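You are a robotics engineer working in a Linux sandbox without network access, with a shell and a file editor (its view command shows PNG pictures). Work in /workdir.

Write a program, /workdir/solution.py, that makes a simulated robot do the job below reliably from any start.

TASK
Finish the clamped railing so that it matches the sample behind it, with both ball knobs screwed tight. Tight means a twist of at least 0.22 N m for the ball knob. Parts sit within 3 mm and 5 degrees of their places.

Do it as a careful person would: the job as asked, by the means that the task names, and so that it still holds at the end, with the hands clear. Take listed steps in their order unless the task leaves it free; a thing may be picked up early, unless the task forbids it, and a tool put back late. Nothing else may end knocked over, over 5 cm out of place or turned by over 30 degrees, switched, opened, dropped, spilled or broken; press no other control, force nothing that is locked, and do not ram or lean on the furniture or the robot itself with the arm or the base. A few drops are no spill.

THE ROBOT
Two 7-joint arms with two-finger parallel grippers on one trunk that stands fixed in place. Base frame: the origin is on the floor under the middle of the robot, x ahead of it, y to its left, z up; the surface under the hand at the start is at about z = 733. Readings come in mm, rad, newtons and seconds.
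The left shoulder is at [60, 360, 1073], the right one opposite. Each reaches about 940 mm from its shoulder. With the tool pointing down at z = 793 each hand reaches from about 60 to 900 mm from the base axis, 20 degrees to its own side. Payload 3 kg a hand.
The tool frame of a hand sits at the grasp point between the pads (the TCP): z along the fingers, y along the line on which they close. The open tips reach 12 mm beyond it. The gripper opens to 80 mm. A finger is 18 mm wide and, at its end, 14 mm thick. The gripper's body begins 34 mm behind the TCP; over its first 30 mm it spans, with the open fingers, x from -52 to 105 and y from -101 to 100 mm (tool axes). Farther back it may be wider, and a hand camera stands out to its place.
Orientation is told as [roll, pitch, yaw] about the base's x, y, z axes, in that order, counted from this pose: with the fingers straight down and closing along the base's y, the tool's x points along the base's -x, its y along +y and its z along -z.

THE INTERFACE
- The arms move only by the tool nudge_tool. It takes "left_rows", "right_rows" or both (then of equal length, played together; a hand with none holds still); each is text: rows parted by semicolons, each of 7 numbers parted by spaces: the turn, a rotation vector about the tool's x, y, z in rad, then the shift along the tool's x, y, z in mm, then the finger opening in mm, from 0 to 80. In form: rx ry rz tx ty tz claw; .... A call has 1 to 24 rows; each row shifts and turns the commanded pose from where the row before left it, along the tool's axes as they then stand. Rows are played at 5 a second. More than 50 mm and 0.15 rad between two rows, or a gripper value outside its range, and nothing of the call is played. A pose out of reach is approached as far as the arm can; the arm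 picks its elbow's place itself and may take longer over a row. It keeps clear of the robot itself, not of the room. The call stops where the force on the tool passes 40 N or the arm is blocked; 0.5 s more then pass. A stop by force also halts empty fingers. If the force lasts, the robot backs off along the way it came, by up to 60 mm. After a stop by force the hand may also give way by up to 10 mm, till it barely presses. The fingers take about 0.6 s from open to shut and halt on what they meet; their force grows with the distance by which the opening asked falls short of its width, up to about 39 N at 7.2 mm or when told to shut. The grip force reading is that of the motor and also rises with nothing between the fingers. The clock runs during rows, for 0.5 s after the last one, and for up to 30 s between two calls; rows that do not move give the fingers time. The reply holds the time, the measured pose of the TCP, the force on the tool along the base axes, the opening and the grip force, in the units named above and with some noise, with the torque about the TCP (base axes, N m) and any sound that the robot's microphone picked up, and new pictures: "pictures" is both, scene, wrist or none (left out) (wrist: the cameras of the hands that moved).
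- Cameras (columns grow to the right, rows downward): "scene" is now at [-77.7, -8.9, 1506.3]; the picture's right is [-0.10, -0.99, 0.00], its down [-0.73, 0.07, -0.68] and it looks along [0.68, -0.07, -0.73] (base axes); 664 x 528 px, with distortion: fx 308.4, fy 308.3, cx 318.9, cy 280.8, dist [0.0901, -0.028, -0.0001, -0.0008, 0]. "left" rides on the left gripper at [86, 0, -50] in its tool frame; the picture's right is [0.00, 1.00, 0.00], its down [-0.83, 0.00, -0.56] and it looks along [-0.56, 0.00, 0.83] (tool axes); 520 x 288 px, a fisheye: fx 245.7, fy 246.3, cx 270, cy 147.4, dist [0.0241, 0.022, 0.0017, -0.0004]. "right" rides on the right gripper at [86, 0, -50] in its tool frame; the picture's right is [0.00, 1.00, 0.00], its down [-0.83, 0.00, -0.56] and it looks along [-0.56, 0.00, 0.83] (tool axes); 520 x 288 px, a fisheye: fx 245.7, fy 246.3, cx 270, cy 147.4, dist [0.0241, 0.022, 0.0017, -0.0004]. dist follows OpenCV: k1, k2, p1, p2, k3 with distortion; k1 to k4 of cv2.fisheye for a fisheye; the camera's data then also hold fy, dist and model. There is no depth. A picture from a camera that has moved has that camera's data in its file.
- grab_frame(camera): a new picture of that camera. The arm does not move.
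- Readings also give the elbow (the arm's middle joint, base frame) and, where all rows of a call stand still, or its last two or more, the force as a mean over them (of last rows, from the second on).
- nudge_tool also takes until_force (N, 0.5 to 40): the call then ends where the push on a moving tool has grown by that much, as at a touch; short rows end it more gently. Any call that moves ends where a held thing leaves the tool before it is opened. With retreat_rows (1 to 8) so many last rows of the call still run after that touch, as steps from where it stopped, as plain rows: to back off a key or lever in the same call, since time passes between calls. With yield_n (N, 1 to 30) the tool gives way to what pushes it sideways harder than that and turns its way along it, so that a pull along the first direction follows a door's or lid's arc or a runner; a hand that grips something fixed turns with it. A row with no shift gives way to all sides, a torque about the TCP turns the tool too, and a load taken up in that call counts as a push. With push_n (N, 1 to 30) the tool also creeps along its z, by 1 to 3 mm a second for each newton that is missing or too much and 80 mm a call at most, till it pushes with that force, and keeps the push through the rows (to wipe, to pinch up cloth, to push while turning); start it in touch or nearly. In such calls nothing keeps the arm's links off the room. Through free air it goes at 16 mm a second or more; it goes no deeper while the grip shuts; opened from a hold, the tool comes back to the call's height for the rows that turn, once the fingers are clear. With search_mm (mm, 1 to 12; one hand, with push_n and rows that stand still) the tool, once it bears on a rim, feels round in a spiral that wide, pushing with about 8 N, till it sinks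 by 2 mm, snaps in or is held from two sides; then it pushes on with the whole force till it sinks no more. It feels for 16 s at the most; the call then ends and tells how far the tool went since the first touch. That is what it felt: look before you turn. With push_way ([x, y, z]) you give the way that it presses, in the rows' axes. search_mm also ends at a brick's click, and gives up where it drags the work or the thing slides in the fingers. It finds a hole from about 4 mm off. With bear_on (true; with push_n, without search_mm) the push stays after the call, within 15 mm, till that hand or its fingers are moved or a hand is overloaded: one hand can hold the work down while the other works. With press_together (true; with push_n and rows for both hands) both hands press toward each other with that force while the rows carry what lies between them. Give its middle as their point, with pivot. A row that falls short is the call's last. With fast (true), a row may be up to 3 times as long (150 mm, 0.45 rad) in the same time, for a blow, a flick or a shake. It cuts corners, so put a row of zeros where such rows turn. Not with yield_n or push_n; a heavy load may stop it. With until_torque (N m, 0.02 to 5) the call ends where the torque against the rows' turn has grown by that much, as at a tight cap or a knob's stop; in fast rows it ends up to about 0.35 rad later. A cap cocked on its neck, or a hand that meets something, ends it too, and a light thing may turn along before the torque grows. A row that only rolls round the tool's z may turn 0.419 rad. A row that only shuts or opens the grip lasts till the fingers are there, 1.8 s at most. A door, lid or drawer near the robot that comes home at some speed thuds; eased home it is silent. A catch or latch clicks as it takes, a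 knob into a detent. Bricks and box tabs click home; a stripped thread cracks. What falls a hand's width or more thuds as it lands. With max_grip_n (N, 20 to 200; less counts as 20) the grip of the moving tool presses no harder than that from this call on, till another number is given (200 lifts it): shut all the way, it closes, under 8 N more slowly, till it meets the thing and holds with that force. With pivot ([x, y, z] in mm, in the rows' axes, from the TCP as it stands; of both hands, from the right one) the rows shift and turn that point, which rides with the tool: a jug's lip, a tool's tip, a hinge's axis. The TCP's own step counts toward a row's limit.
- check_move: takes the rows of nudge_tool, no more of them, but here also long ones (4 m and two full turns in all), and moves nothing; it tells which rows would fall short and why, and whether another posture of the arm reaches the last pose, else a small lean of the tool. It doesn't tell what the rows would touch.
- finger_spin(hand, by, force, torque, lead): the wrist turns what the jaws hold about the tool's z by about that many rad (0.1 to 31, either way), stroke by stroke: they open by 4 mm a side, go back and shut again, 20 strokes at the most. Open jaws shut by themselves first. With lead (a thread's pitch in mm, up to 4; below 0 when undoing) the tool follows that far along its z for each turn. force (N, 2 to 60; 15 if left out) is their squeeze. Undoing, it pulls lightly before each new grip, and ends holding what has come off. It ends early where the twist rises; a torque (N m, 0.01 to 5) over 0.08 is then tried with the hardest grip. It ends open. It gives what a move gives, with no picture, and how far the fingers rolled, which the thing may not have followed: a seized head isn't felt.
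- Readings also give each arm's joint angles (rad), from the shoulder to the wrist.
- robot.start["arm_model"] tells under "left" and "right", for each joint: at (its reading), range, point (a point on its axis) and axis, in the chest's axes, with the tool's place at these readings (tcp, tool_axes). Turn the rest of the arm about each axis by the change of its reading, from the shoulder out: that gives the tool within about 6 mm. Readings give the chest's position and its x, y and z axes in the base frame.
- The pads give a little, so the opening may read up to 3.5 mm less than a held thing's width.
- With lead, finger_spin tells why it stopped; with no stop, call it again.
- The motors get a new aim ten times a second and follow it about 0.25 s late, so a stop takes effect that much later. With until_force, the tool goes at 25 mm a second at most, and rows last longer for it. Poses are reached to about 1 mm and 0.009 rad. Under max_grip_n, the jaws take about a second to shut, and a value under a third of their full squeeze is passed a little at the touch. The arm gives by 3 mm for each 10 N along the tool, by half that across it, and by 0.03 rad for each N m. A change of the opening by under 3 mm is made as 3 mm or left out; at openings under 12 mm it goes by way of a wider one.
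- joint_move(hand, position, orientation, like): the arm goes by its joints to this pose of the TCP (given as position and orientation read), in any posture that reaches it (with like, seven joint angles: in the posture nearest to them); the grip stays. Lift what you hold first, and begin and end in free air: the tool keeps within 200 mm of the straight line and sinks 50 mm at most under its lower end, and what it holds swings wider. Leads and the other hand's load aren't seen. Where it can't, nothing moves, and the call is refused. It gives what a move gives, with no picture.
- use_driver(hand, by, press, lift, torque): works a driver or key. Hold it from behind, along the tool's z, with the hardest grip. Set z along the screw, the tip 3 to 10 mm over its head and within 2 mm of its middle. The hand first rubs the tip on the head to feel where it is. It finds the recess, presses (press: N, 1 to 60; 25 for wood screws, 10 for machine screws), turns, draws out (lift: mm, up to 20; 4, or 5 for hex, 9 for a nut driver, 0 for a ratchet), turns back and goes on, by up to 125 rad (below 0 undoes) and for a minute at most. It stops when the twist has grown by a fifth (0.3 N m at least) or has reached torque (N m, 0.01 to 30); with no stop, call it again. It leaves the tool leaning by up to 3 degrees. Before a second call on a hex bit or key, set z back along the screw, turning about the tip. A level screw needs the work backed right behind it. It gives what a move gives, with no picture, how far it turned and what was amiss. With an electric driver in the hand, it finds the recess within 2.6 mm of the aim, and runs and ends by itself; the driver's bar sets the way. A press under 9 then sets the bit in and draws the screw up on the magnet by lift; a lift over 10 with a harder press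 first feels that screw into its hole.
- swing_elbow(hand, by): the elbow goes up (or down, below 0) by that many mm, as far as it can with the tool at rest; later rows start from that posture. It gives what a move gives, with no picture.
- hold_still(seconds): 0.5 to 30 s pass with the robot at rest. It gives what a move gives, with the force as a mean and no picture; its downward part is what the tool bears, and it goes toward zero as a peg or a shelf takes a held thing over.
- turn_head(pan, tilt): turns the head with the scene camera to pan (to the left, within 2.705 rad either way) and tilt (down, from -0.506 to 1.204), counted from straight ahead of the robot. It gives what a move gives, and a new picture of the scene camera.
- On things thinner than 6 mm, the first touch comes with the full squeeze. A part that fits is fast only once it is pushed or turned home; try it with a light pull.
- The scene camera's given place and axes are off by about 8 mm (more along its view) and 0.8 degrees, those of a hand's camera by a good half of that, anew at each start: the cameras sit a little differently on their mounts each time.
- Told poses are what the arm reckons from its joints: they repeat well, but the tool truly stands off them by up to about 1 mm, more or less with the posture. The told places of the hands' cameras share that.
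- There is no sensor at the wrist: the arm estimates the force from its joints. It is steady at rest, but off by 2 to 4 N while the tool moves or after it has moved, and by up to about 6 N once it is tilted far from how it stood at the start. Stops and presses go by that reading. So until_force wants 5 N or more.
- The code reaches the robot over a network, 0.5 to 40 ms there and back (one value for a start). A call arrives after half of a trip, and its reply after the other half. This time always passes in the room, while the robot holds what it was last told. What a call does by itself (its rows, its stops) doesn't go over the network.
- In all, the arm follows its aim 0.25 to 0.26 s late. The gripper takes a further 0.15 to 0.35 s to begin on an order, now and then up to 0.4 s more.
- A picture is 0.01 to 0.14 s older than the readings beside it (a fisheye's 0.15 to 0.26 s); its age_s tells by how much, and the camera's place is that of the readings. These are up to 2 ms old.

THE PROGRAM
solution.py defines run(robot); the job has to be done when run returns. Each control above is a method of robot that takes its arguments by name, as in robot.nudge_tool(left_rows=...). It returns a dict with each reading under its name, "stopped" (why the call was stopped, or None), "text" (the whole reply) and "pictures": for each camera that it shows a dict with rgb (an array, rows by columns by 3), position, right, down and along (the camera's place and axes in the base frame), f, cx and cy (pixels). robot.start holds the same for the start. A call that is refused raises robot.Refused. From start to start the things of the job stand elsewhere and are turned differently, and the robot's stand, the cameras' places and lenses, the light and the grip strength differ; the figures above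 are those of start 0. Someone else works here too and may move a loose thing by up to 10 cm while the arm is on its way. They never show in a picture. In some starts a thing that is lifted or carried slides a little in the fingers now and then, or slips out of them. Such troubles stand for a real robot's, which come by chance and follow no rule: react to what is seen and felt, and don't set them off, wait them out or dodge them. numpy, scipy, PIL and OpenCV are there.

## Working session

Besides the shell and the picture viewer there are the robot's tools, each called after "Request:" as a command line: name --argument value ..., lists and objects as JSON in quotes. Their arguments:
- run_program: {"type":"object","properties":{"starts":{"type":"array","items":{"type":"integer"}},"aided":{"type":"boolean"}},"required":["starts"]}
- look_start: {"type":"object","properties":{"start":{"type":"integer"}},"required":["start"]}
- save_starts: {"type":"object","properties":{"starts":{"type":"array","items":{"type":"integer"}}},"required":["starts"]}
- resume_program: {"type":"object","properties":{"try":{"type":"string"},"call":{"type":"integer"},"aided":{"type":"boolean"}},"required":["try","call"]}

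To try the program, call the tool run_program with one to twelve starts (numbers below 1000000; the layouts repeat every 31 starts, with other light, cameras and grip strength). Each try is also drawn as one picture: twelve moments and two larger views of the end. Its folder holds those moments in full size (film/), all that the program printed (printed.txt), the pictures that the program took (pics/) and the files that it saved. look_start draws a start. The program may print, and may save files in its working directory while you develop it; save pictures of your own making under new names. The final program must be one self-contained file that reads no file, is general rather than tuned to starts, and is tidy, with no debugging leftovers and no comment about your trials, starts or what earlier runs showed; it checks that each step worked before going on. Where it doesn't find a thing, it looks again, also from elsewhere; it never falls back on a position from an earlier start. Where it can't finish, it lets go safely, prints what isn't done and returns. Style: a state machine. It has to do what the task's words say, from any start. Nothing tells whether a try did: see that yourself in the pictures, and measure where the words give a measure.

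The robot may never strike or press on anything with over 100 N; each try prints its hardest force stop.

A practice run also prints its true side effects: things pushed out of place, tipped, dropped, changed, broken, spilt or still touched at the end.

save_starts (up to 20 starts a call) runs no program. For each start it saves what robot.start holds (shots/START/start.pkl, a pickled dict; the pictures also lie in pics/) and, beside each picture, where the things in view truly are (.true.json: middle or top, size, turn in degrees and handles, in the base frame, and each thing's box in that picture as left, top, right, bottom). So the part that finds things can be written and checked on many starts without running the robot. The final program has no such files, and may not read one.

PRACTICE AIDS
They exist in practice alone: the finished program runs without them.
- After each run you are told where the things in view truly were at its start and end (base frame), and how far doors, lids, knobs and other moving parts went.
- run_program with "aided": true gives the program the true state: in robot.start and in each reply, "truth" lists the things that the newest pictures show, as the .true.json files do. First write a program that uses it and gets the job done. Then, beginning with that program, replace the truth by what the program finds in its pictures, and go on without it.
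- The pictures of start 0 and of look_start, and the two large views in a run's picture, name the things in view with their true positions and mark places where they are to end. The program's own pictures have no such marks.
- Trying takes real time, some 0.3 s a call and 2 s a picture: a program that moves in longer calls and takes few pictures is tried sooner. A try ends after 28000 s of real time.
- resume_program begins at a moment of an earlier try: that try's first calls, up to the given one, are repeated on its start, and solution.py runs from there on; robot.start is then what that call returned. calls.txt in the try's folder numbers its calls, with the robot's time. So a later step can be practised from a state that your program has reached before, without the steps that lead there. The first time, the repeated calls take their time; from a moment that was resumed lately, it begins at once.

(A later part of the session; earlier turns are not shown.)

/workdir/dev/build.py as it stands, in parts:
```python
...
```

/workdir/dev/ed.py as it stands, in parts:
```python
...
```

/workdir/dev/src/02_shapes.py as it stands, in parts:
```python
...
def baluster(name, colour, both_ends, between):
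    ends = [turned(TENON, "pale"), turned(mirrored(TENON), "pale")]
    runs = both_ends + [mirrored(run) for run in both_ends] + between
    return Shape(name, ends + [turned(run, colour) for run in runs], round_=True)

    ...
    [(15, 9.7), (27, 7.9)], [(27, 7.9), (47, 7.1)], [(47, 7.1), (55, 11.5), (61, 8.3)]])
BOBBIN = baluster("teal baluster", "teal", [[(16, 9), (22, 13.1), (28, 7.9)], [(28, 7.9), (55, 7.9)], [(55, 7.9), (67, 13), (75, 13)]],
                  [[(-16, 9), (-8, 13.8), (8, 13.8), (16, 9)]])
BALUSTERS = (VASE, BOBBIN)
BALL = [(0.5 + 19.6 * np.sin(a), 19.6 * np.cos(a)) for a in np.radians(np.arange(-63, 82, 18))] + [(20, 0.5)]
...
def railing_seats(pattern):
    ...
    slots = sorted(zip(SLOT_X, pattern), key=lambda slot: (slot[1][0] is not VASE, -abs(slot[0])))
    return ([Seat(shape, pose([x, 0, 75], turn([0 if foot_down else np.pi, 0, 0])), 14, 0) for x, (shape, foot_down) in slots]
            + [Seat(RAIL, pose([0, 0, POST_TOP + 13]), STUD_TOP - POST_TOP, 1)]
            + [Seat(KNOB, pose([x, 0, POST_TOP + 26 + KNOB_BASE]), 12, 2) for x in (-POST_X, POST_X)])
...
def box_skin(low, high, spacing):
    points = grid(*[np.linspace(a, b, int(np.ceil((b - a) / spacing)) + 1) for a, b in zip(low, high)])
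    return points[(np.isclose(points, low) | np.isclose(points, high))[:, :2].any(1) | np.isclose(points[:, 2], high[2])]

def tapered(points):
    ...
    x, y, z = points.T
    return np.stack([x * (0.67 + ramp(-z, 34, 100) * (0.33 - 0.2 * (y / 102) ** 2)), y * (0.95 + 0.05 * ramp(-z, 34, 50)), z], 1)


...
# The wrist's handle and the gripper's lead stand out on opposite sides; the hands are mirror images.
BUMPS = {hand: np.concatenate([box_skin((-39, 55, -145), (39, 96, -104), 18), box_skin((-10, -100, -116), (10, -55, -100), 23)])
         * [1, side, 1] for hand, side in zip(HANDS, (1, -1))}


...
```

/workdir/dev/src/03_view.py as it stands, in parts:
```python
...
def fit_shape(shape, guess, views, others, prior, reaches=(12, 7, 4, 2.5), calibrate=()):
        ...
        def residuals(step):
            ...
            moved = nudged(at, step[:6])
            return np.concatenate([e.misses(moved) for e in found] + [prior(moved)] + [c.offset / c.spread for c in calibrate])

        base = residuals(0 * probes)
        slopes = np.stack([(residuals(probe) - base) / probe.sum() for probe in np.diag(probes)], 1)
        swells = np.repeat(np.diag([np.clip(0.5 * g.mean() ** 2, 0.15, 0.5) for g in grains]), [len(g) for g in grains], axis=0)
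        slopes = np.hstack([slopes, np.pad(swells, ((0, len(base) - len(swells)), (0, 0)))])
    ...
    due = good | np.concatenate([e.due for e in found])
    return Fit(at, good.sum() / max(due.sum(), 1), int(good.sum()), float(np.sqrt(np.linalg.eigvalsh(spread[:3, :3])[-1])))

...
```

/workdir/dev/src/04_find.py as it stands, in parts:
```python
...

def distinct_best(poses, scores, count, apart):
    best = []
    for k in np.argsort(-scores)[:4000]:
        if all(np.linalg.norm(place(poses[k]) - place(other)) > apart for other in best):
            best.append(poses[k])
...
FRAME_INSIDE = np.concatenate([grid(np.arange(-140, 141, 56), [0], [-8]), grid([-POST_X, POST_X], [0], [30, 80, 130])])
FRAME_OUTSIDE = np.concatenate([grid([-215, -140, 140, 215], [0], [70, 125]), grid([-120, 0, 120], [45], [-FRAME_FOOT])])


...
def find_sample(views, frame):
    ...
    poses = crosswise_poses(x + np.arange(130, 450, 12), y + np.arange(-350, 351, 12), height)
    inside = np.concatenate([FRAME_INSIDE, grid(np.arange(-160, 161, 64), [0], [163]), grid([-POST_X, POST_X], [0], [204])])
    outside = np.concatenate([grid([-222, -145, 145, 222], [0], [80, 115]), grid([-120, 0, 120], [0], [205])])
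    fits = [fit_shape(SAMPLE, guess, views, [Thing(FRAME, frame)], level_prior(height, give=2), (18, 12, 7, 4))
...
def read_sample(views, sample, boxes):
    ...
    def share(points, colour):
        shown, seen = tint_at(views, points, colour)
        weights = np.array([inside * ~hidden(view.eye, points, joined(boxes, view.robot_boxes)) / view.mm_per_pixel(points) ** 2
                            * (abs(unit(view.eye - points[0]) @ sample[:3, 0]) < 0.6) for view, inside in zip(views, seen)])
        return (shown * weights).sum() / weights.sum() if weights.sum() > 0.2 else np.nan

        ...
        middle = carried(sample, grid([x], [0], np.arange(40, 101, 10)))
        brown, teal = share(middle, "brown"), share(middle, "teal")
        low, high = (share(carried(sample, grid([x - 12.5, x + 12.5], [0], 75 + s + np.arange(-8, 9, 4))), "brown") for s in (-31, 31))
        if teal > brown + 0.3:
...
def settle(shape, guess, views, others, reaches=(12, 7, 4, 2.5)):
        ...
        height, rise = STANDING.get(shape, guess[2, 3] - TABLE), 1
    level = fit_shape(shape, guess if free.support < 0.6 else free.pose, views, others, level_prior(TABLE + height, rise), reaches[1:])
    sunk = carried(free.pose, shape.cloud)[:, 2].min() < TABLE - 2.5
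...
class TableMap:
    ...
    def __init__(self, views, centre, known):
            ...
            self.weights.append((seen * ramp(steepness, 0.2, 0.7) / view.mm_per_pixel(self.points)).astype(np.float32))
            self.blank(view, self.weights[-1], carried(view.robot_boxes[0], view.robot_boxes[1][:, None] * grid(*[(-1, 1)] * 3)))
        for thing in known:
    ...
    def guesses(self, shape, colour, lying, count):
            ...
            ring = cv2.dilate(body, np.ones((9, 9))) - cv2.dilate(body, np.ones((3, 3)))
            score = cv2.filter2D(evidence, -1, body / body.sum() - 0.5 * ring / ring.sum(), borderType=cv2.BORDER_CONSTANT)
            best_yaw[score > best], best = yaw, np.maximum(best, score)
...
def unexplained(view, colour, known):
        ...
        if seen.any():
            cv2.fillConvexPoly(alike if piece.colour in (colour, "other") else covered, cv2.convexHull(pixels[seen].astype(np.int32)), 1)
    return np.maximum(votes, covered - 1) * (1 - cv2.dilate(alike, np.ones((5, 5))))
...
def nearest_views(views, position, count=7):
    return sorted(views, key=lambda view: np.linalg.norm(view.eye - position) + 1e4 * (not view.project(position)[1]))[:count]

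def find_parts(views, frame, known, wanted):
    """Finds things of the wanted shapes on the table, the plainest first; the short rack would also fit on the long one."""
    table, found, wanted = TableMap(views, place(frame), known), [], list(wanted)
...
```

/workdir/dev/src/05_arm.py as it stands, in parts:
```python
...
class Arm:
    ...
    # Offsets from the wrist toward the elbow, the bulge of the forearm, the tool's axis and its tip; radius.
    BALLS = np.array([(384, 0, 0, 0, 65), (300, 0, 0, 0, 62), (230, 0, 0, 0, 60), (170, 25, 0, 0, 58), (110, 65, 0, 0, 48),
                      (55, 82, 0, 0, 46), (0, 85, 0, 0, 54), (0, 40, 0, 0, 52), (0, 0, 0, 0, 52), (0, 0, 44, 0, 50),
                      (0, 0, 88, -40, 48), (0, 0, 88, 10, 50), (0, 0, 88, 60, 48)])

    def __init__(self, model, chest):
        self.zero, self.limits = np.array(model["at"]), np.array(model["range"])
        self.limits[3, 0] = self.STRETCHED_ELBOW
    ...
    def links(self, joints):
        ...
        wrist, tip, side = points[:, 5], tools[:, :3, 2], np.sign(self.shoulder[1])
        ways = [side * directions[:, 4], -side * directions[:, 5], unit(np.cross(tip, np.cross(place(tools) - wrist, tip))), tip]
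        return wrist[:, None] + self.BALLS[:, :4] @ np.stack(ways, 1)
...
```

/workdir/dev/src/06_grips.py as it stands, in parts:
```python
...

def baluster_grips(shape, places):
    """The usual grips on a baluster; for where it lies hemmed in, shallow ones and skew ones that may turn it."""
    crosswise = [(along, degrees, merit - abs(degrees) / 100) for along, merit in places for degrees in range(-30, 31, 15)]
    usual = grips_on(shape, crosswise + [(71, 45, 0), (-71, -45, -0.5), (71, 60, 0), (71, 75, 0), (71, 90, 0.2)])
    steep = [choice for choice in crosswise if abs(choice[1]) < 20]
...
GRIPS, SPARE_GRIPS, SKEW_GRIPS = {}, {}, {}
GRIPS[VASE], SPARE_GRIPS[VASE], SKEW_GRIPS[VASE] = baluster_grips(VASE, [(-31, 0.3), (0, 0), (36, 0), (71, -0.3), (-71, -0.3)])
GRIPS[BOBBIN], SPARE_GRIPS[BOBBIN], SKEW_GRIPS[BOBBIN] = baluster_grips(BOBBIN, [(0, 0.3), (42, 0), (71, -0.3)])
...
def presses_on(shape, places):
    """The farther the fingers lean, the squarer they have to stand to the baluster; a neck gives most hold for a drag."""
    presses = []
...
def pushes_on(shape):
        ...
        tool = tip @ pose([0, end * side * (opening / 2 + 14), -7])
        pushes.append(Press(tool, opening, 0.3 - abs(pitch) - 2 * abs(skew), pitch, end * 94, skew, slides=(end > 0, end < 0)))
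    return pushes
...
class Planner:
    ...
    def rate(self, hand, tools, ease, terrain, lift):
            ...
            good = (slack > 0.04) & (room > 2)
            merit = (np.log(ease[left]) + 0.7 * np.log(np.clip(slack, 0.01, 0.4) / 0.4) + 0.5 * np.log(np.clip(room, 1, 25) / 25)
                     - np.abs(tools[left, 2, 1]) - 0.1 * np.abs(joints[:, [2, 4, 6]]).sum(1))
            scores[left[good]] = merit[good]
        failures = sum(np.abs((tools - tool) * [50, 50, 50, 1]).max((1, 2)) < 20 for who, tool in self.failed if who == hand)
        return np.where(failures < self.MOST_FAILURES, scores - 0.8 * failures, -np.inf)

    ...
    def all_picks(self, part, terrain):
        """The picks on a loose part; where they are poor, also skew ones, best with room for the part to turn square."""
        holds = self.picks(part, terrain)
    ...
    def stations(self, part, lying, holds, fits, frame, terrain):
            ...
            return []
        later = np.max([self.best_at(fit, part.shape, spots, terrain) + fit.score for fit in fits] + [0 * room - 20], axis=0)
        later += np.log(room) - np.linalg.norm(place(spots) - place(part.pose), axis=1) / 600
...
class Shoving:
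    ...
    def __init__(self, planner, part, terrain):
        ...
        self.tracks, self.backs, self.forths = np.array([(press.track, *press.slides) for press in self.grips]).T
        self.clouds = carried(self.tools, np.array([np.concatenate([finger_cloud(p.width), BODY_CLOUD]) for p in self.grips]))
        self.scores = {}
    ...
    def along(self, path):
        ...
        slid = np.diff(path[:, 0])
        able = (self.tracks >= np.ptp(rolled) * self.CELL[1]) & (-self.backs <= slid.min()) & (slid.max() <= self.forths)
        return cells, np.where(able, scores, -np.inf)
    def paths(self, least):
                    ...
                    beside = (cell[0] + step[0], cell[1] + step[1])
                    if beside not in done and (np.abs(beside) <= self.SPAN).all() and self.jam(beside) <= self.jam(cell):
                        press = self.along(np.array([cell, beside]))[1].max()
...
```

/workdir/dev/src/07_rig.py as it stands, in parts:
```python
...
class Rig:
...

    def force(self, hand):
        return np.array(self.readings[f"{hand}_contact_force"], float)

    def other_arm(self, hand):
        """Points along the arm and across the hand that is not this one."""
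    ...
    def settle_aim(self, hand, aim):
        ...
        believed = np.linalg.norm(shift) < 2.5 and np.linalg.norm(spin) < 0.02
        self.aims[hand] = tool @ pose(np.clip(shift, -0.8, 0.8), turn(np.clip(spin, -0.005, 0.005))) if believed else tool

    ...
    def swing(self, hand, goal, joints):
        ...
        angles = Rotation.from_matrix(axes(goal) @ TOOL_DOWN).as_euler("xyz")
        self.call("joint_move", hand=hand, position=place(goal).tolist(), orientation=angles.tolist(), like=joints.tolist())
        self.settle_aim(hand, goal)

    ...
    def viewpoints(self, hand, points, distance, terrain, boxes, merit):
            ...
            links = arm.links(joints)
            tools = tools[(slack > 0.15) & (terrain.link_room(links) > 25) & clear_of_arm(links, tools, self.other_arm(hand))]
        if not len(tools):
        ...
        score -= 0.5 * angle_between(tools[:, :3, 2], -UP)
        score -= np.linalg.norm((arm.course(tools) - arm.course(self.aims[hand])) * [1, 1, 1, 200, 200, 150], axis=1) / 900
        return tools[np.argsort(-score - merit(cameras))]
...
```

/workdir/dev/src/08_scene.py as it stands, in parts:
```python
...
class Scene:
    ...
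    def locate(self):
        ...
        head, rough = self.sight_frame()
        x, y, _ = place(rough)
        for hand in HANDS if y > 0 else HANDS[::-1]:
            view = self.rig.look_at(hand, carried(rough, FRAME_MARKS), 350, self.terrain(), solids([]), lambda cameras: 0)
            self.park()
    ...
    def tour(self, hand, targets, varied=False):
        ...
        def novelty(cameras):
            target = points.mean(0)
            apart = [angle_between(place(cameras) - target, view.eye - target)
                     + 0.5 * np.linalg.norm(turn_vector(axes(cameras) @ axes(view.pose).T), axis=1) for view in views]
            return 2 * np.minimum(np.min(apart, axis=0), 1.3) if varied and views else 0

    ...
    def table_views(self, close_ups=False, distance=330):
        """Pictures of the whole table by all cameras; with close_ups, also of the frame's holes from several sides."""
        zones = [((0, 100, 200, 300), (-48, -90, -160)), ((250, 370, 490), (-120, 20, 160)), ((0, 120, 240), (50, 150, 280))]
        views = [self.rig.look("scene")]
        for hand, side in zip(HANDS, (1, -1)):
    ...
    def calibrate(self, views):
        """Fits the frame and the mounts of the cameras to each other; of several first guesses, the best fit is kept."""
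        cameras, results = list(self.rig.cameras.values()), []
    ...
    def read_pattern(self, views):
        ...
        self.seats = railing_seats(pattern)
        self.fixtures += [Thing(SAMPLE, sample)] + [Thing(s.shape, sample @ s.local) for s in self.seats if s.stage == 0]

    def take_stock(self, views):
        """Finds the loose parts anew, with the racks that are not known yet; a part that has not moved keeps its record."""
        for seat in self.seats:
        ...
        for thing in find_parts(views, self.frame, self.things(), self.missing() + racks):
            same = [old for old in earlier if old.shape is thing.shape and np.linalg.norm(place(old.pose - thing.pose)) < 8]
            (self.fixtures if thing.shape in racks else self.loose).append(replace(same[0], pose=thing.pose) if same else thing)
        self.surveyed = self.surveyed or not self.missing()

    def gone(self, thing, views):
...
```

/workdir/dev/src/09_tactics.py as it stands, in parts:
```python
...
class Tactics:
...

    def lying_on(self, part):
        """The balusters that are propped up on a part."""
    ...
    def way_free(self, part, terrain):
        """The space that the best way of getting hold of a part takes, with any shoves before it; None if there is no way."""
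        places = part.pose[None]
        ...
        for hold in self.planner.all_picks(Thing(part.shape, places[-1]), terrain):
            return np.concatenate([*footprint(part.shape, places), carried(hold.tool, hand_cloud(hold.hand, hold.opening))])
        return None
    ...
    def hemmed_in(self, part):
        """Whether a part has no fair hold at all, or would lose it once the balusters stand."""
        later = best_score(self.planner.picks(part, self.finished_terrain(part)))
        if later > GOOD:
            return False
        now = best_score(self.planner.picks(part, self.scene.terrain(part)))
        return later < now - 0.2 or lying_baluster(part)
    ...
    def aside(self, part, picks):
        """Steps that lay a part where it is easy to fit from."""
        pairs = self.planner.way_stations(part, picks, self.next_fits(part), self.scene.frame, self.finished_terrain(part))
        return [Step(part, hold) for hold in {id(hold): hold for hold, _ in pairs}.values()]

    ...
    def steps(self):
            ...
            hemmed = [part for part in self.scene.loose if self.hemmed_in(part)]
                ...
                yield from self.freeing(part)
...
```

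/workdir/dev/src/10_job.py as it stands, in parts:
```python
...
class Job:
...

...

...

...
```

```bash
mkdir -p /tmp/src_v12 && cd /workdir/dev && diff -r src /tmp/src_v11 -q; cat > tidy1.py <<'EOF'
from ed import *
sub('02','''    runs = both_ends + [mirrored(run) for run in both_ends] + between
    return Shape(name, ends + [turned(run, colour) for run in runs], round_=True)''','''    profiles = both_ends + [mirrored(profile) for profile in both_ends] + between
    return Shape(name, ends + [turned(profile, colour) for profile in profiles], round_=True)''')
sub('02','''BOBBIN = baluster("teal baluster", "teal", [[(16, 9), (22, 13.1), (28, 7.9)], [(28, 7.9), (55, 7.9)], [(55, 7.9), (67, 13), (75, 13)]],
                  [[(-16, 9), (-8, 13.8), (8, 13.8), (16, 9)]])''','''BOBBIN = baluster("teal baluster", "teal",
                  [[(16, 9), (22, 13.1), (28, 7.9)], [(28, 7.9), (55, 7.9)], [(55, 7.9), (67, 13), (75, 13)]],
                  [[(-16, 9), (-8, 13.8), (8, 13.8), (16, 9)]])''')
sub('02','''np.pi, 0, 0])), 14, 0) for x, (shape, foot_down) in slots]''','''np.pi, 0, 0])), 14, 0)
             for x, (shape, foot_down) in slots]''')
sub('02','''    return points[(np.isclose(points, low) | np.isclose(points, high))[:, :2].any(1) | np.isclose(points[:, 2], high[2])]''',
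'''    sides = (np.isclose(points, low) | np.isclose(points, high))[:, :2].any(1)
    return points[sides | np.isclose(points[:, 2], high[2])]''')
sub('02','''(y / 102) ** 2)), y * (0.95''','''(y / 102) ** 2)),
                     y * (0.95''')
sub('02','''-104), 18), box_skin((-10, -100, -116), (10, -55, -100), 23)])
         * [1, side, 1] for hand''','''-104), 18),
                               box_skin((-10, -100, -116), (10, -55, -100), 23)]) * [1, side, 1]
         for hand''')
sub('03','''+ [prior(moved)] + [c.offset''','''+ [prior(moved)]
                                  + [c.offset''')
sub('03','''        swells = np.repeat(np.diag([np.clip(0.5 * g.mean() ** 2, 0.15, 0.5) for g in grains]), [len(g) for g in grains], axis=0)''',
'''        blurs = [np.clip(0.5 * g.mean() ** 2, 0.15, 0.5) for g in grains]
        swells = np.repeat(np.diag(blurs), [len(g) for g in grains], axis=0)''')
sub('03','''    return Fit(at, good.sum() / max(due.sum(), 1), int(good.sum()), float(np.sqrt(np.linalg.eigvalsh(spread[:3, :3])[-1])))''',
'''    error = float(np.sqrt(np.linalg.eigvalsh(spread[:3, :3])[-1]))
    return Fit(at, good.sum() / max(due.sum(), 1), int(good.sum()), error)''')
sub('04','def distinct_best(poses, scores, count, apart):','def distinct_best(poses, scores, count, spacing):')
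sub('04','place(other)) > apart for','place(other)) > spacing for')
sub('04','[70, 125]), grid([-120','[70, 125]),\n                                grid([-120')
sub('04','[0], [163]), grid([-POST_X','[0], [163]),\n                             grid([-POST_X')
sub('04','''        weights = np.array([inside * ~hidden(view.eye, points, joined(boxes, view.robot_boxes)) / view.mm_per_pixel(points) ** 2
                            * (abs(unit(view.eye - points[0]) @ sample[:3, 0]) < 0.6) for view, inside in zip(views, seen)])''',
'''        weights = np.array([inside * ~hidden(view.eye, points, joined(boxes, view.robot_boxes))
                            / view.mm_per_pixel(points) ** 2 * (abs(unit(view.eye - points[0]) @ sample[:3, 0]) < 0.6)
                            for view, inside in zip(views, seen)])''')
sub('04','''"brown") for s in (-31, 31))''','''"brown")
                     for s in (-31, 31))''')
sub('04','''    level = fit_shape(shape, guess if free.support < 0.6 else free.pose, views, others, level_prior(TABLE + height, rise), reaches[1:])''',
'''    start = guess if free.support < 0.6 else free.pose
    level = fit_shape(shape, start, views, others, level_prior(TABLE + height, rise), reaches[1:])''')
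sub('04','''            self.blank(view, self.weights[-1], carried(view.robot_boxes[0], view.robot_boxes[1][:, None] * grid(*[(-1, 1)] * 3)))''',
'''            boxes, halves = view.robot_boxes
            self.blank(view, self.weights[-1], carried(boxes, halves[:, None] * grid(*[(-1, 1)] * 3)))''')
sub('04','''            score = cv2.filter2D(evidence, -1, body / body.sum() - 0.5 * ring / ring.sum(), borderType=cv2.BORDER_CONSTANT)''',
'''            kernel = body / body.sum() - 0.5 * ring / ring.sum()
            score = cv2.filter2D(evidence, -1, kernel, borderType=cv2.BORDER_CONSTANT)''')
sub('04','''            cv2.fillConvexPoly(alike if piece.colour in (colour, "other") else covered, cv2.convexHull(pixels[seen].astype(np.int32)), 1)''',
'''            hull = cv2.convexHull(pixels[seen].astype(np.int32))
            cv2.fillConvexPoly(alike if piece.colour in (colour, "other") else covered, hull, 1)''')
sub('04','''    return sorted(views, key=lambda view: np.linalg.norm(view.eye - position) + 1e4 * (not view.project(position)[1]))[:count]''',
'''    return sorted(views, key=lambda view: (not view.project(position)[1], np.linalg.norm(view.eye - position)))[:count]''')
sub('04','''"""Finds things of the wanted shapes on the table, the plainest first; the short rack would also fit on the long one."""''',
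'''"""Finds things of the wanted shapes, the plainest first; the short rack's shape would also fit the long one."""''')
between('05','    BALLS = np.array(','\n    def __init__(self, model','''    BALLS = np.array([(384, 0, 0, 0, 65), (300, 0, 0, 0, 62), (230, 0, 0, 0, 60), (170, 25, 0, 0, 58),
                      (110, 65, 0, 0, 48), (55, 82, 0, 0, 46), (0, 85, 0, 0, 54), (0, 40, 0, 0, 52), (0, 0, 0, 0, 52),
                      (0, 0, 44, 0, 50), (0, 0, 88, -40, 48), (0, 0, 88, 10, 50), (0, 0, 88, 60, 48)])
''')
sub('05','''        ways = [side * directions[:, 4], -side * directions[:, 5], unit(np.cross(tip, np.cross(place(tools) - wrist, tip))), tip]''',
'''        across = unit(np.cross(tip, np.cross(place(tools) - wrist, tip)))
        ways = [side * directions[:, 4], -side * directions[:, 5], across, tip]''')
sub('06','''abs(degrees) / 100) for along, merit in places''','''abs(degrees) / 100)
                 for along, merit in places''')
sub('06','''baluster_grips(VASE, [(-31''','''baluster_grips(
    VASE, [(-31''')
sub('06','''"""The farther the fingers lean, the squarer they have to stand to the baluster; a neck gives most hold for a drag."""''',
'''"""The farther the fingers lean, the squarer they must stand to the baluster; a neck holds best for a drag."""''')
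sub('06','''        pushes.append(Press(tool, opening, 0.3 - abs(pitch) - 2 * abs(skew), pitch, end * 94''','''        merit = 0.3 - abs(pitch) - 2 * abs(skew)
        pushes.append(Press(tool, opening, merit, pitch, end * 94''')
sub('06','''0.4) / 0.4) + 0.5 * np.log(np.clip(room, 1, 25) / 25)
''','''0.4) / 0.4)
                     + 0.5 * np.log(np.clip(room, 1, 25) / 25)
''')
sub('06','''< 20 for who, tool in self.failed''','''< 20
                       for who, tool in self.failed''')
sub('06','''"""The picks on a loose part; where they are poor, also skew ones, best with room for the part to turn square."""''',
'''"""The picks on a loose part; where they are poor, also skew ones, best with room for it to turn square."""''')
sub('06','''        later = np.max([self.best_at(fit, part.shape, spots, terrain) + fit.score for fit in fits] + [0 * room - 20], axis=0)''',
'''        taken_up = [self.best_at(fit, part.shape, spots, terrain) + fit.score for fit in fits]
        later = np.max(taken_up + [np.full(len(spots), -20.0)], axis=0)''')
sub('06','''        self.clouds = carried(self.tools, np.array([np.concatenate([finger_cloud(p.width), BODY_CLOUD]) for p in self.grips]))''',
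'''        clouds = np.array([np.concatenate([finger_cloud(press.width), BODY_CLOUD]) for press in self.grips])
        self.clouds = carried(self.tools, clouds)''')
sub('06','''        able = (self.tracks >= np.ptp(rolled) * self.CELL[1]) & (-self.backs <= slid.min()) & (slid.max() <= self.forths)''',
'''        able = self.tracks >= np.ptp(rolled) * self.CELL[1]
        able &= (-self.backs <= slid.min()) & (slid.max() <= self.forths)''')
sub('06','''                    if beside not in done and (np.abs(beside) <= self.SPAN).all() and self.jam(beside) <= self.jam(cell):''',
'''                    fresh = beside not in done and (np.abs(beside) <= self.SPAN).all()
                    if fresh and self.jam(beside) <= self.jam(cell):''')
sub('07','''        self.aims[hand] = tool @ pose(np.clip(shift, -0.8, 0.8), turn(np.clip(spin, -0.005, 0.005))) if believed else tool''',
'''        lag = pose(np.clip(shift, -0.8, 0.8), turn(np.clip(spin, -0.005, 0.005)))
        self.aims[hand] = tool @ lag if believed else tool''')
sub('07','''orientation=angles.tolist(), like=''','''orientation=angles.tolist(),
                  like=''')
sub('07','''            tools = tools[(slack > 0.15) & (terrain.link_room(links) > 25) & clear_of_arm(links, tools, self.other_arm(hand))]''',
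'''            clear = (terrain.link_room(links) > 25) & clear_of_arm(links, tools, self.other_arm(hand))
            tools = tools[(slack > 0.15) & clear]''')
sub('07','''        score -= np.linalg.norm((arm.course(tools) - arm.course(self.aims[hand])) * [1, 1, 1, 200, 200, 150], axis=1) / 900''',
'''        detour = (arm.course(tools) - arm.course(self.aims[hand])) * [1, 1, 1, 200, 200, 150]
        score -= np.linalg.norm(detour, axis=1) / 900''')
sub('07','''    def force(self, hand):
        return np.array(self.readings[f"{hand}_contact_force"], float)

''','')
sub('tail_log.py',"self.force(hand)","np.array(self.readings[f'{hand}_contact_force'])")
sub('08','''        x, y, _ = place(rough)
''','''        marks, (x, y, _) = carried(rough, FRAME_MARKS), place(rough)
''')
sub('08','''look_at(hand, carried(rough, FRAME_MARKS), 350''','''look_at(hand, marks, 350''')
sub('08','''            apart = [angle_between(place(cameras) - target, view.eye - target)
                     + 0.5 * np.linalg.norm(turn_vector(axes(cameras) @ axes(view.pose).T), axis=1) for view in views]
            return 2 * np.minimum(np.min(apart, axis=0), 1.3)''','''            angles = [angle_between(place(cameras) - target, view.eye - target)
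                      + 0.5 * np.linalg.norm(turn_vector(axes(cameras) @ axes(view.pose).T), axis=1) for view in views]
            return 2 * np.minimum(np.min(angles, axis=0), 1.3)''')
sub('08','''(-120, 20, 160)), ((0, 120''','''(-120, 20, 160)),
                 ((0, 120''')
sub('08','''"""Fits the frame and the mounts of the cameras to each other; of several first guesses, the best fit is kept."""''',
'''"""Fits the frame and the mounts of the cameras to each other, from several first guesses."""''')
sub('08','''        self.fixtures += [Thing(SAMPLE, sample)] + [Thing(s.shape, sample @ s.local) for s in self.seats if s.stage == 0]''',
'''        self.fixtures.append(Thing(SAMPLE, sample))
        self.fixtures += [Thing(seat.shape, sample @ seat.local) for seat in self.seats if seat.stage == 0]''')
sub('08','''"""Finds the loose parts anew, with the racks that are not known yet; a part that has not moved keeps its record."""''',
'''"""Finds the loose parts anew, and the racks not known yet; a part that has not moved keeps its record."""''')
sub('08','''            same = [old for old in earlier if old.shape is thing.shape and np.linalg.norm(place(old.pose - thing.pose)) < 8]
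            (self.fixtures if thing.shape in racks else self.loose).append(replace(same[0], pose=thing.pose) if same else thing)''',
'''            same = [old for old in earlier
                    if old.shape is thing.shape and np.linalg.norm(place(old.pose - thing.pose)) < 8]
            record = replace(same[0], pose=thing.pose) if same else thing
            (self.fixtures if thing.shape in racks else self.loose).append(record)''')
sub('09','''"""The space that the best way of getting hold of a part takes, with any shoves before it; None if there is no way."""''',
'''"""The space taken by the best way to get hold of a part, with any shoves before; None if there is no way."""''')
sub('09','''            return np.concatenate([*footprint(part.shape, places), carried(hold.tool, hand_cloud(hold.hand, hold.opening))])''',
'''            hand = carried(hold.tool, hand_cloud(hold.hand, hold.opening))
            return np.concatenate([*footprint(part.shape, places), hand])''')
sub('09','''        pairs = self.planner.way_stations(part, picks, self.next_fits(part), self.scene.frame, self.finished_terrain(part))
        return [Step(part, hold) for hold in {id(hold): hold for hold, _ in pairs}.values()]''',
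'''        return [Step(part, hold) for hold in {id(hold): hold for hold, _ in self.stations(part, picks)}.values()]''')
sub('09','''    def lying_on(self, part):''','''    def stations(self, part, holds):
        """Pairs of a hold and a spot from which a part can be fitted, also once the balusters stand."""
        terrain = self.finished_terrain(part)
        return self.planner.way_stations(part, holds, self.next_fits(part), self.scene.frame, terrain)

    def best_pick(self, part, terrain):
        return best_score(self.planner.picks(part, terrain))

    def lying_on(self, part):''')
sub('09','''        later = best_score(self.planner.picks(part, self.finished_terrain(part)))''','''        later = self.best_pick(part, self.finished_terrain(part))''')
sub('09','''        now = best_score(self.planner.picks(part, self.scene.terrain(part)))''','''        now = self.best_pick(part, self.scene.terrain(part))''')
sub('09','''-best_score(self.planner.picks(part, self.scene.terrain(part)))):''','''-self.best_pick(part, self.scene.terrain(part))):''')
sub('09','''if not self.lying_on(part) for option''','''if not self.lying_on(part)
                               for option''')
sub('10','''        stations = self.planner.way_stations(step.part, [replace(step.hold, grip=grip)], self.tactics.next_fits(step.part),
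                                             self.scene.frame, self.tactics.finished_terrain(step.part))
        for _, spot in stations:''','''        for _, spot in self.tactics.stations(step.part, [replace(step.hold, grip=grip)]):''')
sub('10','''            guess = tool @ pose(rotation=turn([0, swing, roll])) @ self.held @ pose(slide * np.eye(3)[2 * part.shape.round])''',
'''            lengthwise = pose(slide * np.eye(3)[2 if part.shape.round else 0])
            guess = tool @ pose(rotation=turn([0, swing, roll])) @ self.held @ lengthwise''')
sub('10','''        best = max((fitted(0, 0, roll) for roll in np.unique(skew * np.array([0, -0.5, -1, 0.5]))), key=lambda fit: fit.count)''',
'''        rolled = np.unique(skew * np.array([0, -0.5, -1, 0.5]))
        best = max((fitted(0, 0, roll) for roll in rolled), key=lambda fit: fit.count)''')
sub('10','''        part = self.step.part
        fit = fit_shape(part.shape, part.pose, self.close_views(), self.scene.things(part), near_prior(part.pose, 2, 0.02), (8, 5, 3, 2))''',
'''        part, views = self.step.part, self.close_views()
        fit = fit_shape(part.shape, part.pose, views, self.scene.things(part), near_prior(part.pose, 2, 0.02),
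                        (8, 5, 3, 2))''')
sub('10','''        lowest = carried(start, np.concatenate([load, hand_cloud(hand, 80)]))[:, 2].min()''','''        cloud = np.concatenate([load, hand_cloud(hand, 80)])
        lowest = carried(start, cloud)[:, 2].min()''')
sub('10','''carried(down, np.concatenate([load, hand_cloud(hand, 80)]))) and''','''carried(down, cloud)) and''')
sub('10','''        for step.start in (None, rig.facing(hold.hand, hold.tool)):
            if rig.reaches(hold.hand, stops, terrain, opening=hold.opening, start=step.start):
                return True''','''        for start in (None, rig.facing(hold.hand, hold.tool)):
            if rig.reaches(hold.hand, stops, terrain, opening=hold.opening, start=start):
                step.start = start
                return True''')
sub('10','''            rig.glide(hand, near, until_force=20) or rig.glide(hand, high, until_force=20)
''','''            if not rig.glide(hand, near, until_force=20):
                rig.glide(hand, high, until_force=20)
''')
sub('10','''    """Each state does a step, checks it and returns the next state; a Setback leads to recover."""''',
'''    """Each state does a step, checks it and returns the next state; a Setback leads to recover.

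    study, survey -> choose -> pick -> carry -> fit -> release or screw -> choose ... -> finish
    On the way: shove and lay_down bring a part to where it can be gripped for its seat.
    After a setback: back_off, set_free and return_to_knob; give_up when nothing more helps.
    """''')
EOF
python3 tidy1.py && cd .. && awk 'length>120 {print FILENAME":"FNR": "$0}' dev/src/*.py; python3 dev/build.py; cat dev/t18.py; cat dev/tail_log.py
```

```text
2443 lines
# offline dry run of the whole plan (no physics)
from S import *
def dry(s):
    j=offline_job(s); sc,rig=j.scene,j.rig; out=[]; hist=[]; nm={VASE:'VASE',BOBBIN:'BOBBIN',KNOB:'KNOB',RAIL:'RAIL'}; t0=time.time()
    def travel(hand,goal,terrain,load=None,opening=None):
        p=rig.route(hand,goal,terrain,load,opening)
        if p is None: return False
        teleport(j,hand,goal,rig.arms[hand].follow(rig.joints(hand),p)[-1]); return True
    rig.travel=travel
    for it in range(35):
        for h in HANDS: teleport(j,h,rig.rest_pose(h)); rig.readings[h+'_gripper_width']=80
        if not sc.open_seats(): out.append('DONE'); break
        hist.append([(nm[t.shape],t.pose,t.laid) for t in sc.loose]); pickle.dump(hist,open(f'/tmp/hist{s}.pkl','wb'))
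        T=sc.terrain(); step=next((st for st in j.tactics.steps() if j.feasible(st,T)),None)
        if step is None: out.append('STUCK'); break
        if os.environ.get('V'): print('  ',out[-1:],f'{time.time()-t0:.0f}s',flush=True)
        j.step=step; h=step.hold; tag=step.part.shape.name[:2]+gs(h); out+=['^']*bool(step.start)
        if step.stroke is not None: step.part.pose=shifted(step.part.pose,step.shift); step.part.shoves+=1; out.append(f'SHOVE{step.shift[:2].round()}'+tag); continue
        step.start and teleport(j,h.hand,*step.start); travel(h.hand,approach_stops(h.tool)[0],T); sc.loose.remove(step.part); j.held=inverse(h.tool)@h.part_pose; rig.readings[h.hand+'_gripper_width']=h.grip.width-1
        want=step.seat
        try: n=j.carry().__name__
        except Setback as e: out.append(tag+'!!'+str(e)); break
        if n=='fit': step.seat.part=step.part; step.part.pose=sc.frame@step.seat.local; out.append((tag if h.score<1 or step.hold.score<0.5 else tag[:3])+(f'>{step.hold.score:.1f}' if step.hold.score<0.5 else '>'))
        else: step.part.pose=step.hold.part_pose; step.part.laid=True; sc.loose.append(step.part); out.append((tag if h.score<1 else tag[:3])+('_NOSEAT' if want else '_'))
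    print(s,' '.join(out),f'{time.time()-t0:.0f}s',flush=True)
for s in map(int,sys.argv[1:]): dry(s)
import pickle as _pk, time as _tm
np.set_printoptions(suppress=True,linewidth=200,precision=1)
_LOG=[]; _V=[]; _J={}
_init=Rig.__init__
def _init2(self,robot): _J['start']=robot.start; _init(self,robot)
Rig.__init__=_init2
def _log(*a):
    t=_J['job'].rig.readings.get('time_s',0) if 'job' in _J else 0
    with open('log.txt','a') as f: f.write(f"[{t:.0f}s c{_J.get('calls',0)}] "+' '.join(str(x) for x in a)+'\n')
def _gs(h): return f"{h.hand[0]}({h.grip.along},{np.degrees(h.grip.pitch):.0f},t{np.degrees(np.arcsin(h.tool[2,1])):.0f}{',k%.0f'%np.degrees(h.grip.skew) if h.grip.skew else ''})o{h.opening:.0f}s{h.score:.1f}"
_NAMES={FRAME:'FRAME',SAMPLE:'SAMPLE',VASE:'VASE',BOBBIN:'BOBBIN',KNOB:'KNOB',RAIL:'RAIL',LONG_RACK:'LONG_RACK',SHORT_RACK:'SHORT_RACK'}
_call=Rig.call
def _call2(self,control,**a):
    _J['calls']=_J.get('calls',0)+1
    r=_call(self,control,**a)
    if r.get('stopped') or control=='finger_spin' or r.get('sound') or r.get('sounds'):
        h=a.get('hand') or ('left' if 'left_rows' in a else 'right')
        _log('   ',control,h,{k:v for k,v in a.items() if 'rows' not in k and k!='hand'},'->',r.get('stopped'),np.array(r[h+'_position']),'F',np.array(r[h+'_contact_force']),'w',r[h+'_gripper_width'],r.get('fingers rolled',''),r.get('sound',''),r.get('sounds',''))
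    return r
Rig.call=_call2
_view=Rig.view
def _view2(self,name,picture):
    v=_view(self,name,picture); v.index=len(_V)
    _V.append((name,{k:x for k,x in picture.items() if k!='rgb'},cv2.imencode('.png',np.asarray(picture['rgb']))[1],v.told,v.robot_boxes)); return v
Rig.view=_view2
_FITS=[]
_fit=fit_shape
def fit_shape(shape,guess,views,boxes,prior,*a,**k):
    f=_fit(shape,guess,views,boxes,prior,*a,**k)
    import sys; who=sys._getframe(1).f_code.co_name
    if who in('refit','fitted','confirm','anchor','calibrate'):
        _FITS.append((_NAMES[shape],guess,f.pose,[v.index for v in views],[(_NAMES[t.shape],t.pose) for t in boxes]))
        _log(f'      fit#{len(_FITS)-1}',who,_NAMES[shape],[v.index for v in views],f'sup {f.support:.2f} n {f.count} err {f.error:.1f} moved',place(f.pose)-place(guess),f'{apart(shape,f.pose,guess):.1f}')
    return f
_gone=Scene.gone
def _gone2(self,thing,views):
    g=_gone(self,thing,views)
    if g: _FITS.append((_NAMES[thing.shape],thing.pose,thing.pose,[v.index for v in views],[(_NAMES[t.shape],t.pose) for t in self.things(thing)])); _log(f'      GONE fit#{len(_FITS)-1}',thing.shape.name,place(thing.pose),[v.index for v in views])
    return g
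Scene.gone=_gone2
_glide=Rig.glide
def _glide2(self,hand,goal,*a,**k):
    import sys; r=_glide(self,hand,goal,*a,**k)
    if sys._getframe(1).f_code.co_name=='shove': _log('      glide',place(goal),'at',place(self.tool(hand)),'F',np.array(self.readings[f'{hand}_contact_force']))
    return r
Rig.glide=_glide2
_hi=Job.home_in
def _hi2(self):
    r=_hi(self); h=self.step.hold.hand; q=self.rig.joints(h); a=self.rig.arms[h]
    if self.step.stroke is not None or self.step.start: _log('    q',np.round(q,2).tolist(),'solve',np.round(a.solve(self.rig.tool(h)[None])[0][0],2).tolist())
    return r
Job.home_in=_hi2
_lower=Job.lower
def _lower2(self,*a):
    r=_lower(self,*a); _log('    lower ->',round(r,1)); return r
Job.lower=_lower2
def run(robot):
    job,first=restore(robot) if 'restore' in globals() else (Job(robot),'study')
    _J['job']=job; state=getattr(job,first); states=[]
    try:
        while state:
            n=state.__name__; st=job.step; t0=_tm.process_time()
            _log(n.upper(),*((st.part.shape.name,place(st.part.pose),_gs(st.hold),'seat' if st.seat else '','SWING' if st.start else '',(st.stroke[-1],st.shift) if st.stroke is not None else '') if st and n in('pick','shove','fit','lay_down') else ()))
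            sc=job.scene; states.append((n,_J.get('calls',0),sc.frame,[(_NAMES[t.shape],t.pose) for t in sc.fixtures],[(_NAMES[t.shape],t.pose,t.laid) for t in sc.loose],[(s.part is not None,s.tight) for s in sc.seats],{k:x for k,x in job.rig.readings.items() if k not in('pictures','text')}))
            try: state=state()
            except Setback as e: _log('SETBACK',e); state=job.recover(e)
            if _tm.process_time()-t0>15: _log(f'    cpu {_tm.process_time()-t0:.0f}')
    finally:
        _pk.dump({'views':_V,'fits':_FITS,'states':states,'cams':{n:(c.white,c.offset) for n,c in job.rig.cameras.items()},'start':dict(job.rig.readings,**_J['start'])},open('dump.pkl','wb'))
```

```bash
cd /workdir/dev; export OMP_NUM_THREADS=1 OPENBLAS_NUM_THREADS=1; cat S.py | head -30; (timeout 500 python3 t18.py 0 9 11 > /tmp/a1.txt 2>&1 &  timeout 500 python3 t18.py 1 10 12 > /tmp/a2.txt 2>&1; wait); cat /tmp/a1.txt /tmp/a2.txt; cp src/* /tmp/src_v12/
```

```text
import sys,pickle,json,time,glob; sys.path.insert(0,'/workdir/dev')
import build
import os
open(f'/tmp/sol_dev{os.getpid()}','w').write(build.source()); os.replace(f'/tmp/sol_dev{os.getpid()}','/tmp/sol_dev.py'); sys.dont_write_bytecode=True; sys.path.insert(0,'/tmp')
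from sol_dev import *
import sol_dev
np.set_printoptions(suppress=True,linewidth=200,precision=2)
NOBOX=solids([])
def overlay(view,items,boxes=(),sc=3,crop=None,reach=2.5):
    im=np.clip(view.rgb*150,0,255); im=(255*(im/255)**0.75).astype(np.uint8)[...,::-1]
    im=cv2.resize(im,None,fx=sc,fy=sc,interpolation=cv2.INTER_CUBIC); allp=[]
    for shape,at in items:
        e=find_edges(view,shape,at,boxes,reach)
        if not len(e.points): continue
        px=view.project(carried(at,e.points))[0]; allp.append(px)
        for p,t,w,d in zip(px,e.targets,e.weights,e.due):
            cv2.circle(im,tuple(((p+.5)*sc).astype(int)),1,(0,255,0) if w>.3 else (0,0,255) if d else (255,128,0),-1)
            if w>.3: cv2.line(im,tuple(((p+.5)*sc).astype(int)),tuple(((t+.5)*sc).astype(int)),(0,255,255),1)
    if crop is not None and allp:
        p=np.concatenate(allp); a=np.maximum(p.min(0)-crop,0)*sc; b=(p.max(0)+crop)*sc; im=im[int(a[1]):int(b[1]),int(a[0]):int(b[0])]
    return im[::-1,::-1].copy() if view.fisheye else im
def sheet(ims,path='/workdir/dev/a.png',W=1900):
    rows=[];cur=[];w=0
    for i in ims:
        if cur and w+i.shape[1]>W: rows.append(cur);cur=[];w=0
        cur.append(i); w+=i.shape[1]+4
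    rows.append(cur); out=[]
    for r in rows:
        H=max(i.shape[0] for i in r); x=np.hstack([cv2.copyMakeBorder(i,0,H-i.shape[0]+4,0,4,0) for i in r]); out.append(x)
    Wm=max(o.shape[1] for o in out); cv2.imwrite(path,np.vstack([cv2.copyMakeBorder(o,0,0,0,Wm-o.shape[1],0) for o in out]))
0 SHOVE[-12.  -3.]brr(-31,-29,t-1)o0s0.1 brr(-71,0,t-6)o40s0.5_ brl> brl> brl_ brl> ter> ter> tor> bar> bar> DONE 66s
9 brl_ brl> brr> brl> ter> ter> tor> bar> bal> DONE 22s
11 brl_ brl> brl> brl_ brl> ter> ter> tor> bar> bar_ bal> DONE 19s
1 ^ SHOVE[ 0. 13.]brr(-31,-14,t2)o0s1.6 SHOVE[ 0. 13.]brr(-31,-14,t2)o0s1.3 SHOVE[-5.  3.]brr(-31,-14,t2)o0s1.8 SHOVE[ 0. 13.]brr(-31,-14,t2)o0s1.8 SHOVE[ 0. 27.]brr(37,7,t2)o0s1.9 SHOVE[-11.   5.]brr(37,0,t2)o0s2.7 brr(36,0,t-6)o24s0.8_ brl> brl> brl_ brl> ter> ter> tol> bar> bal> DONE 149s
10 brl_ brl> brl_ brr> brl_ brr> ter> ter> tol> bar> bar_ bal> DONE 23s
12 tol_ SHOVE[-9. 59.]brr(-94.0,14,t-0)o80s2.2 SHOVE[6. 1.]brl(68,29,t-0)o0s1.2 SHOVE[-4. 24.]brr(-94.0,21,t-0)o80s2.1 brl(71,30,t0)o40s1.0> brl_ brr> brl_ brl> ter> ter> tor> bar> bar_ bal> DONE 87s
```

```bash
cd /workdir; python3 dev/build.py tail_log
```

```text
2514 lines
```

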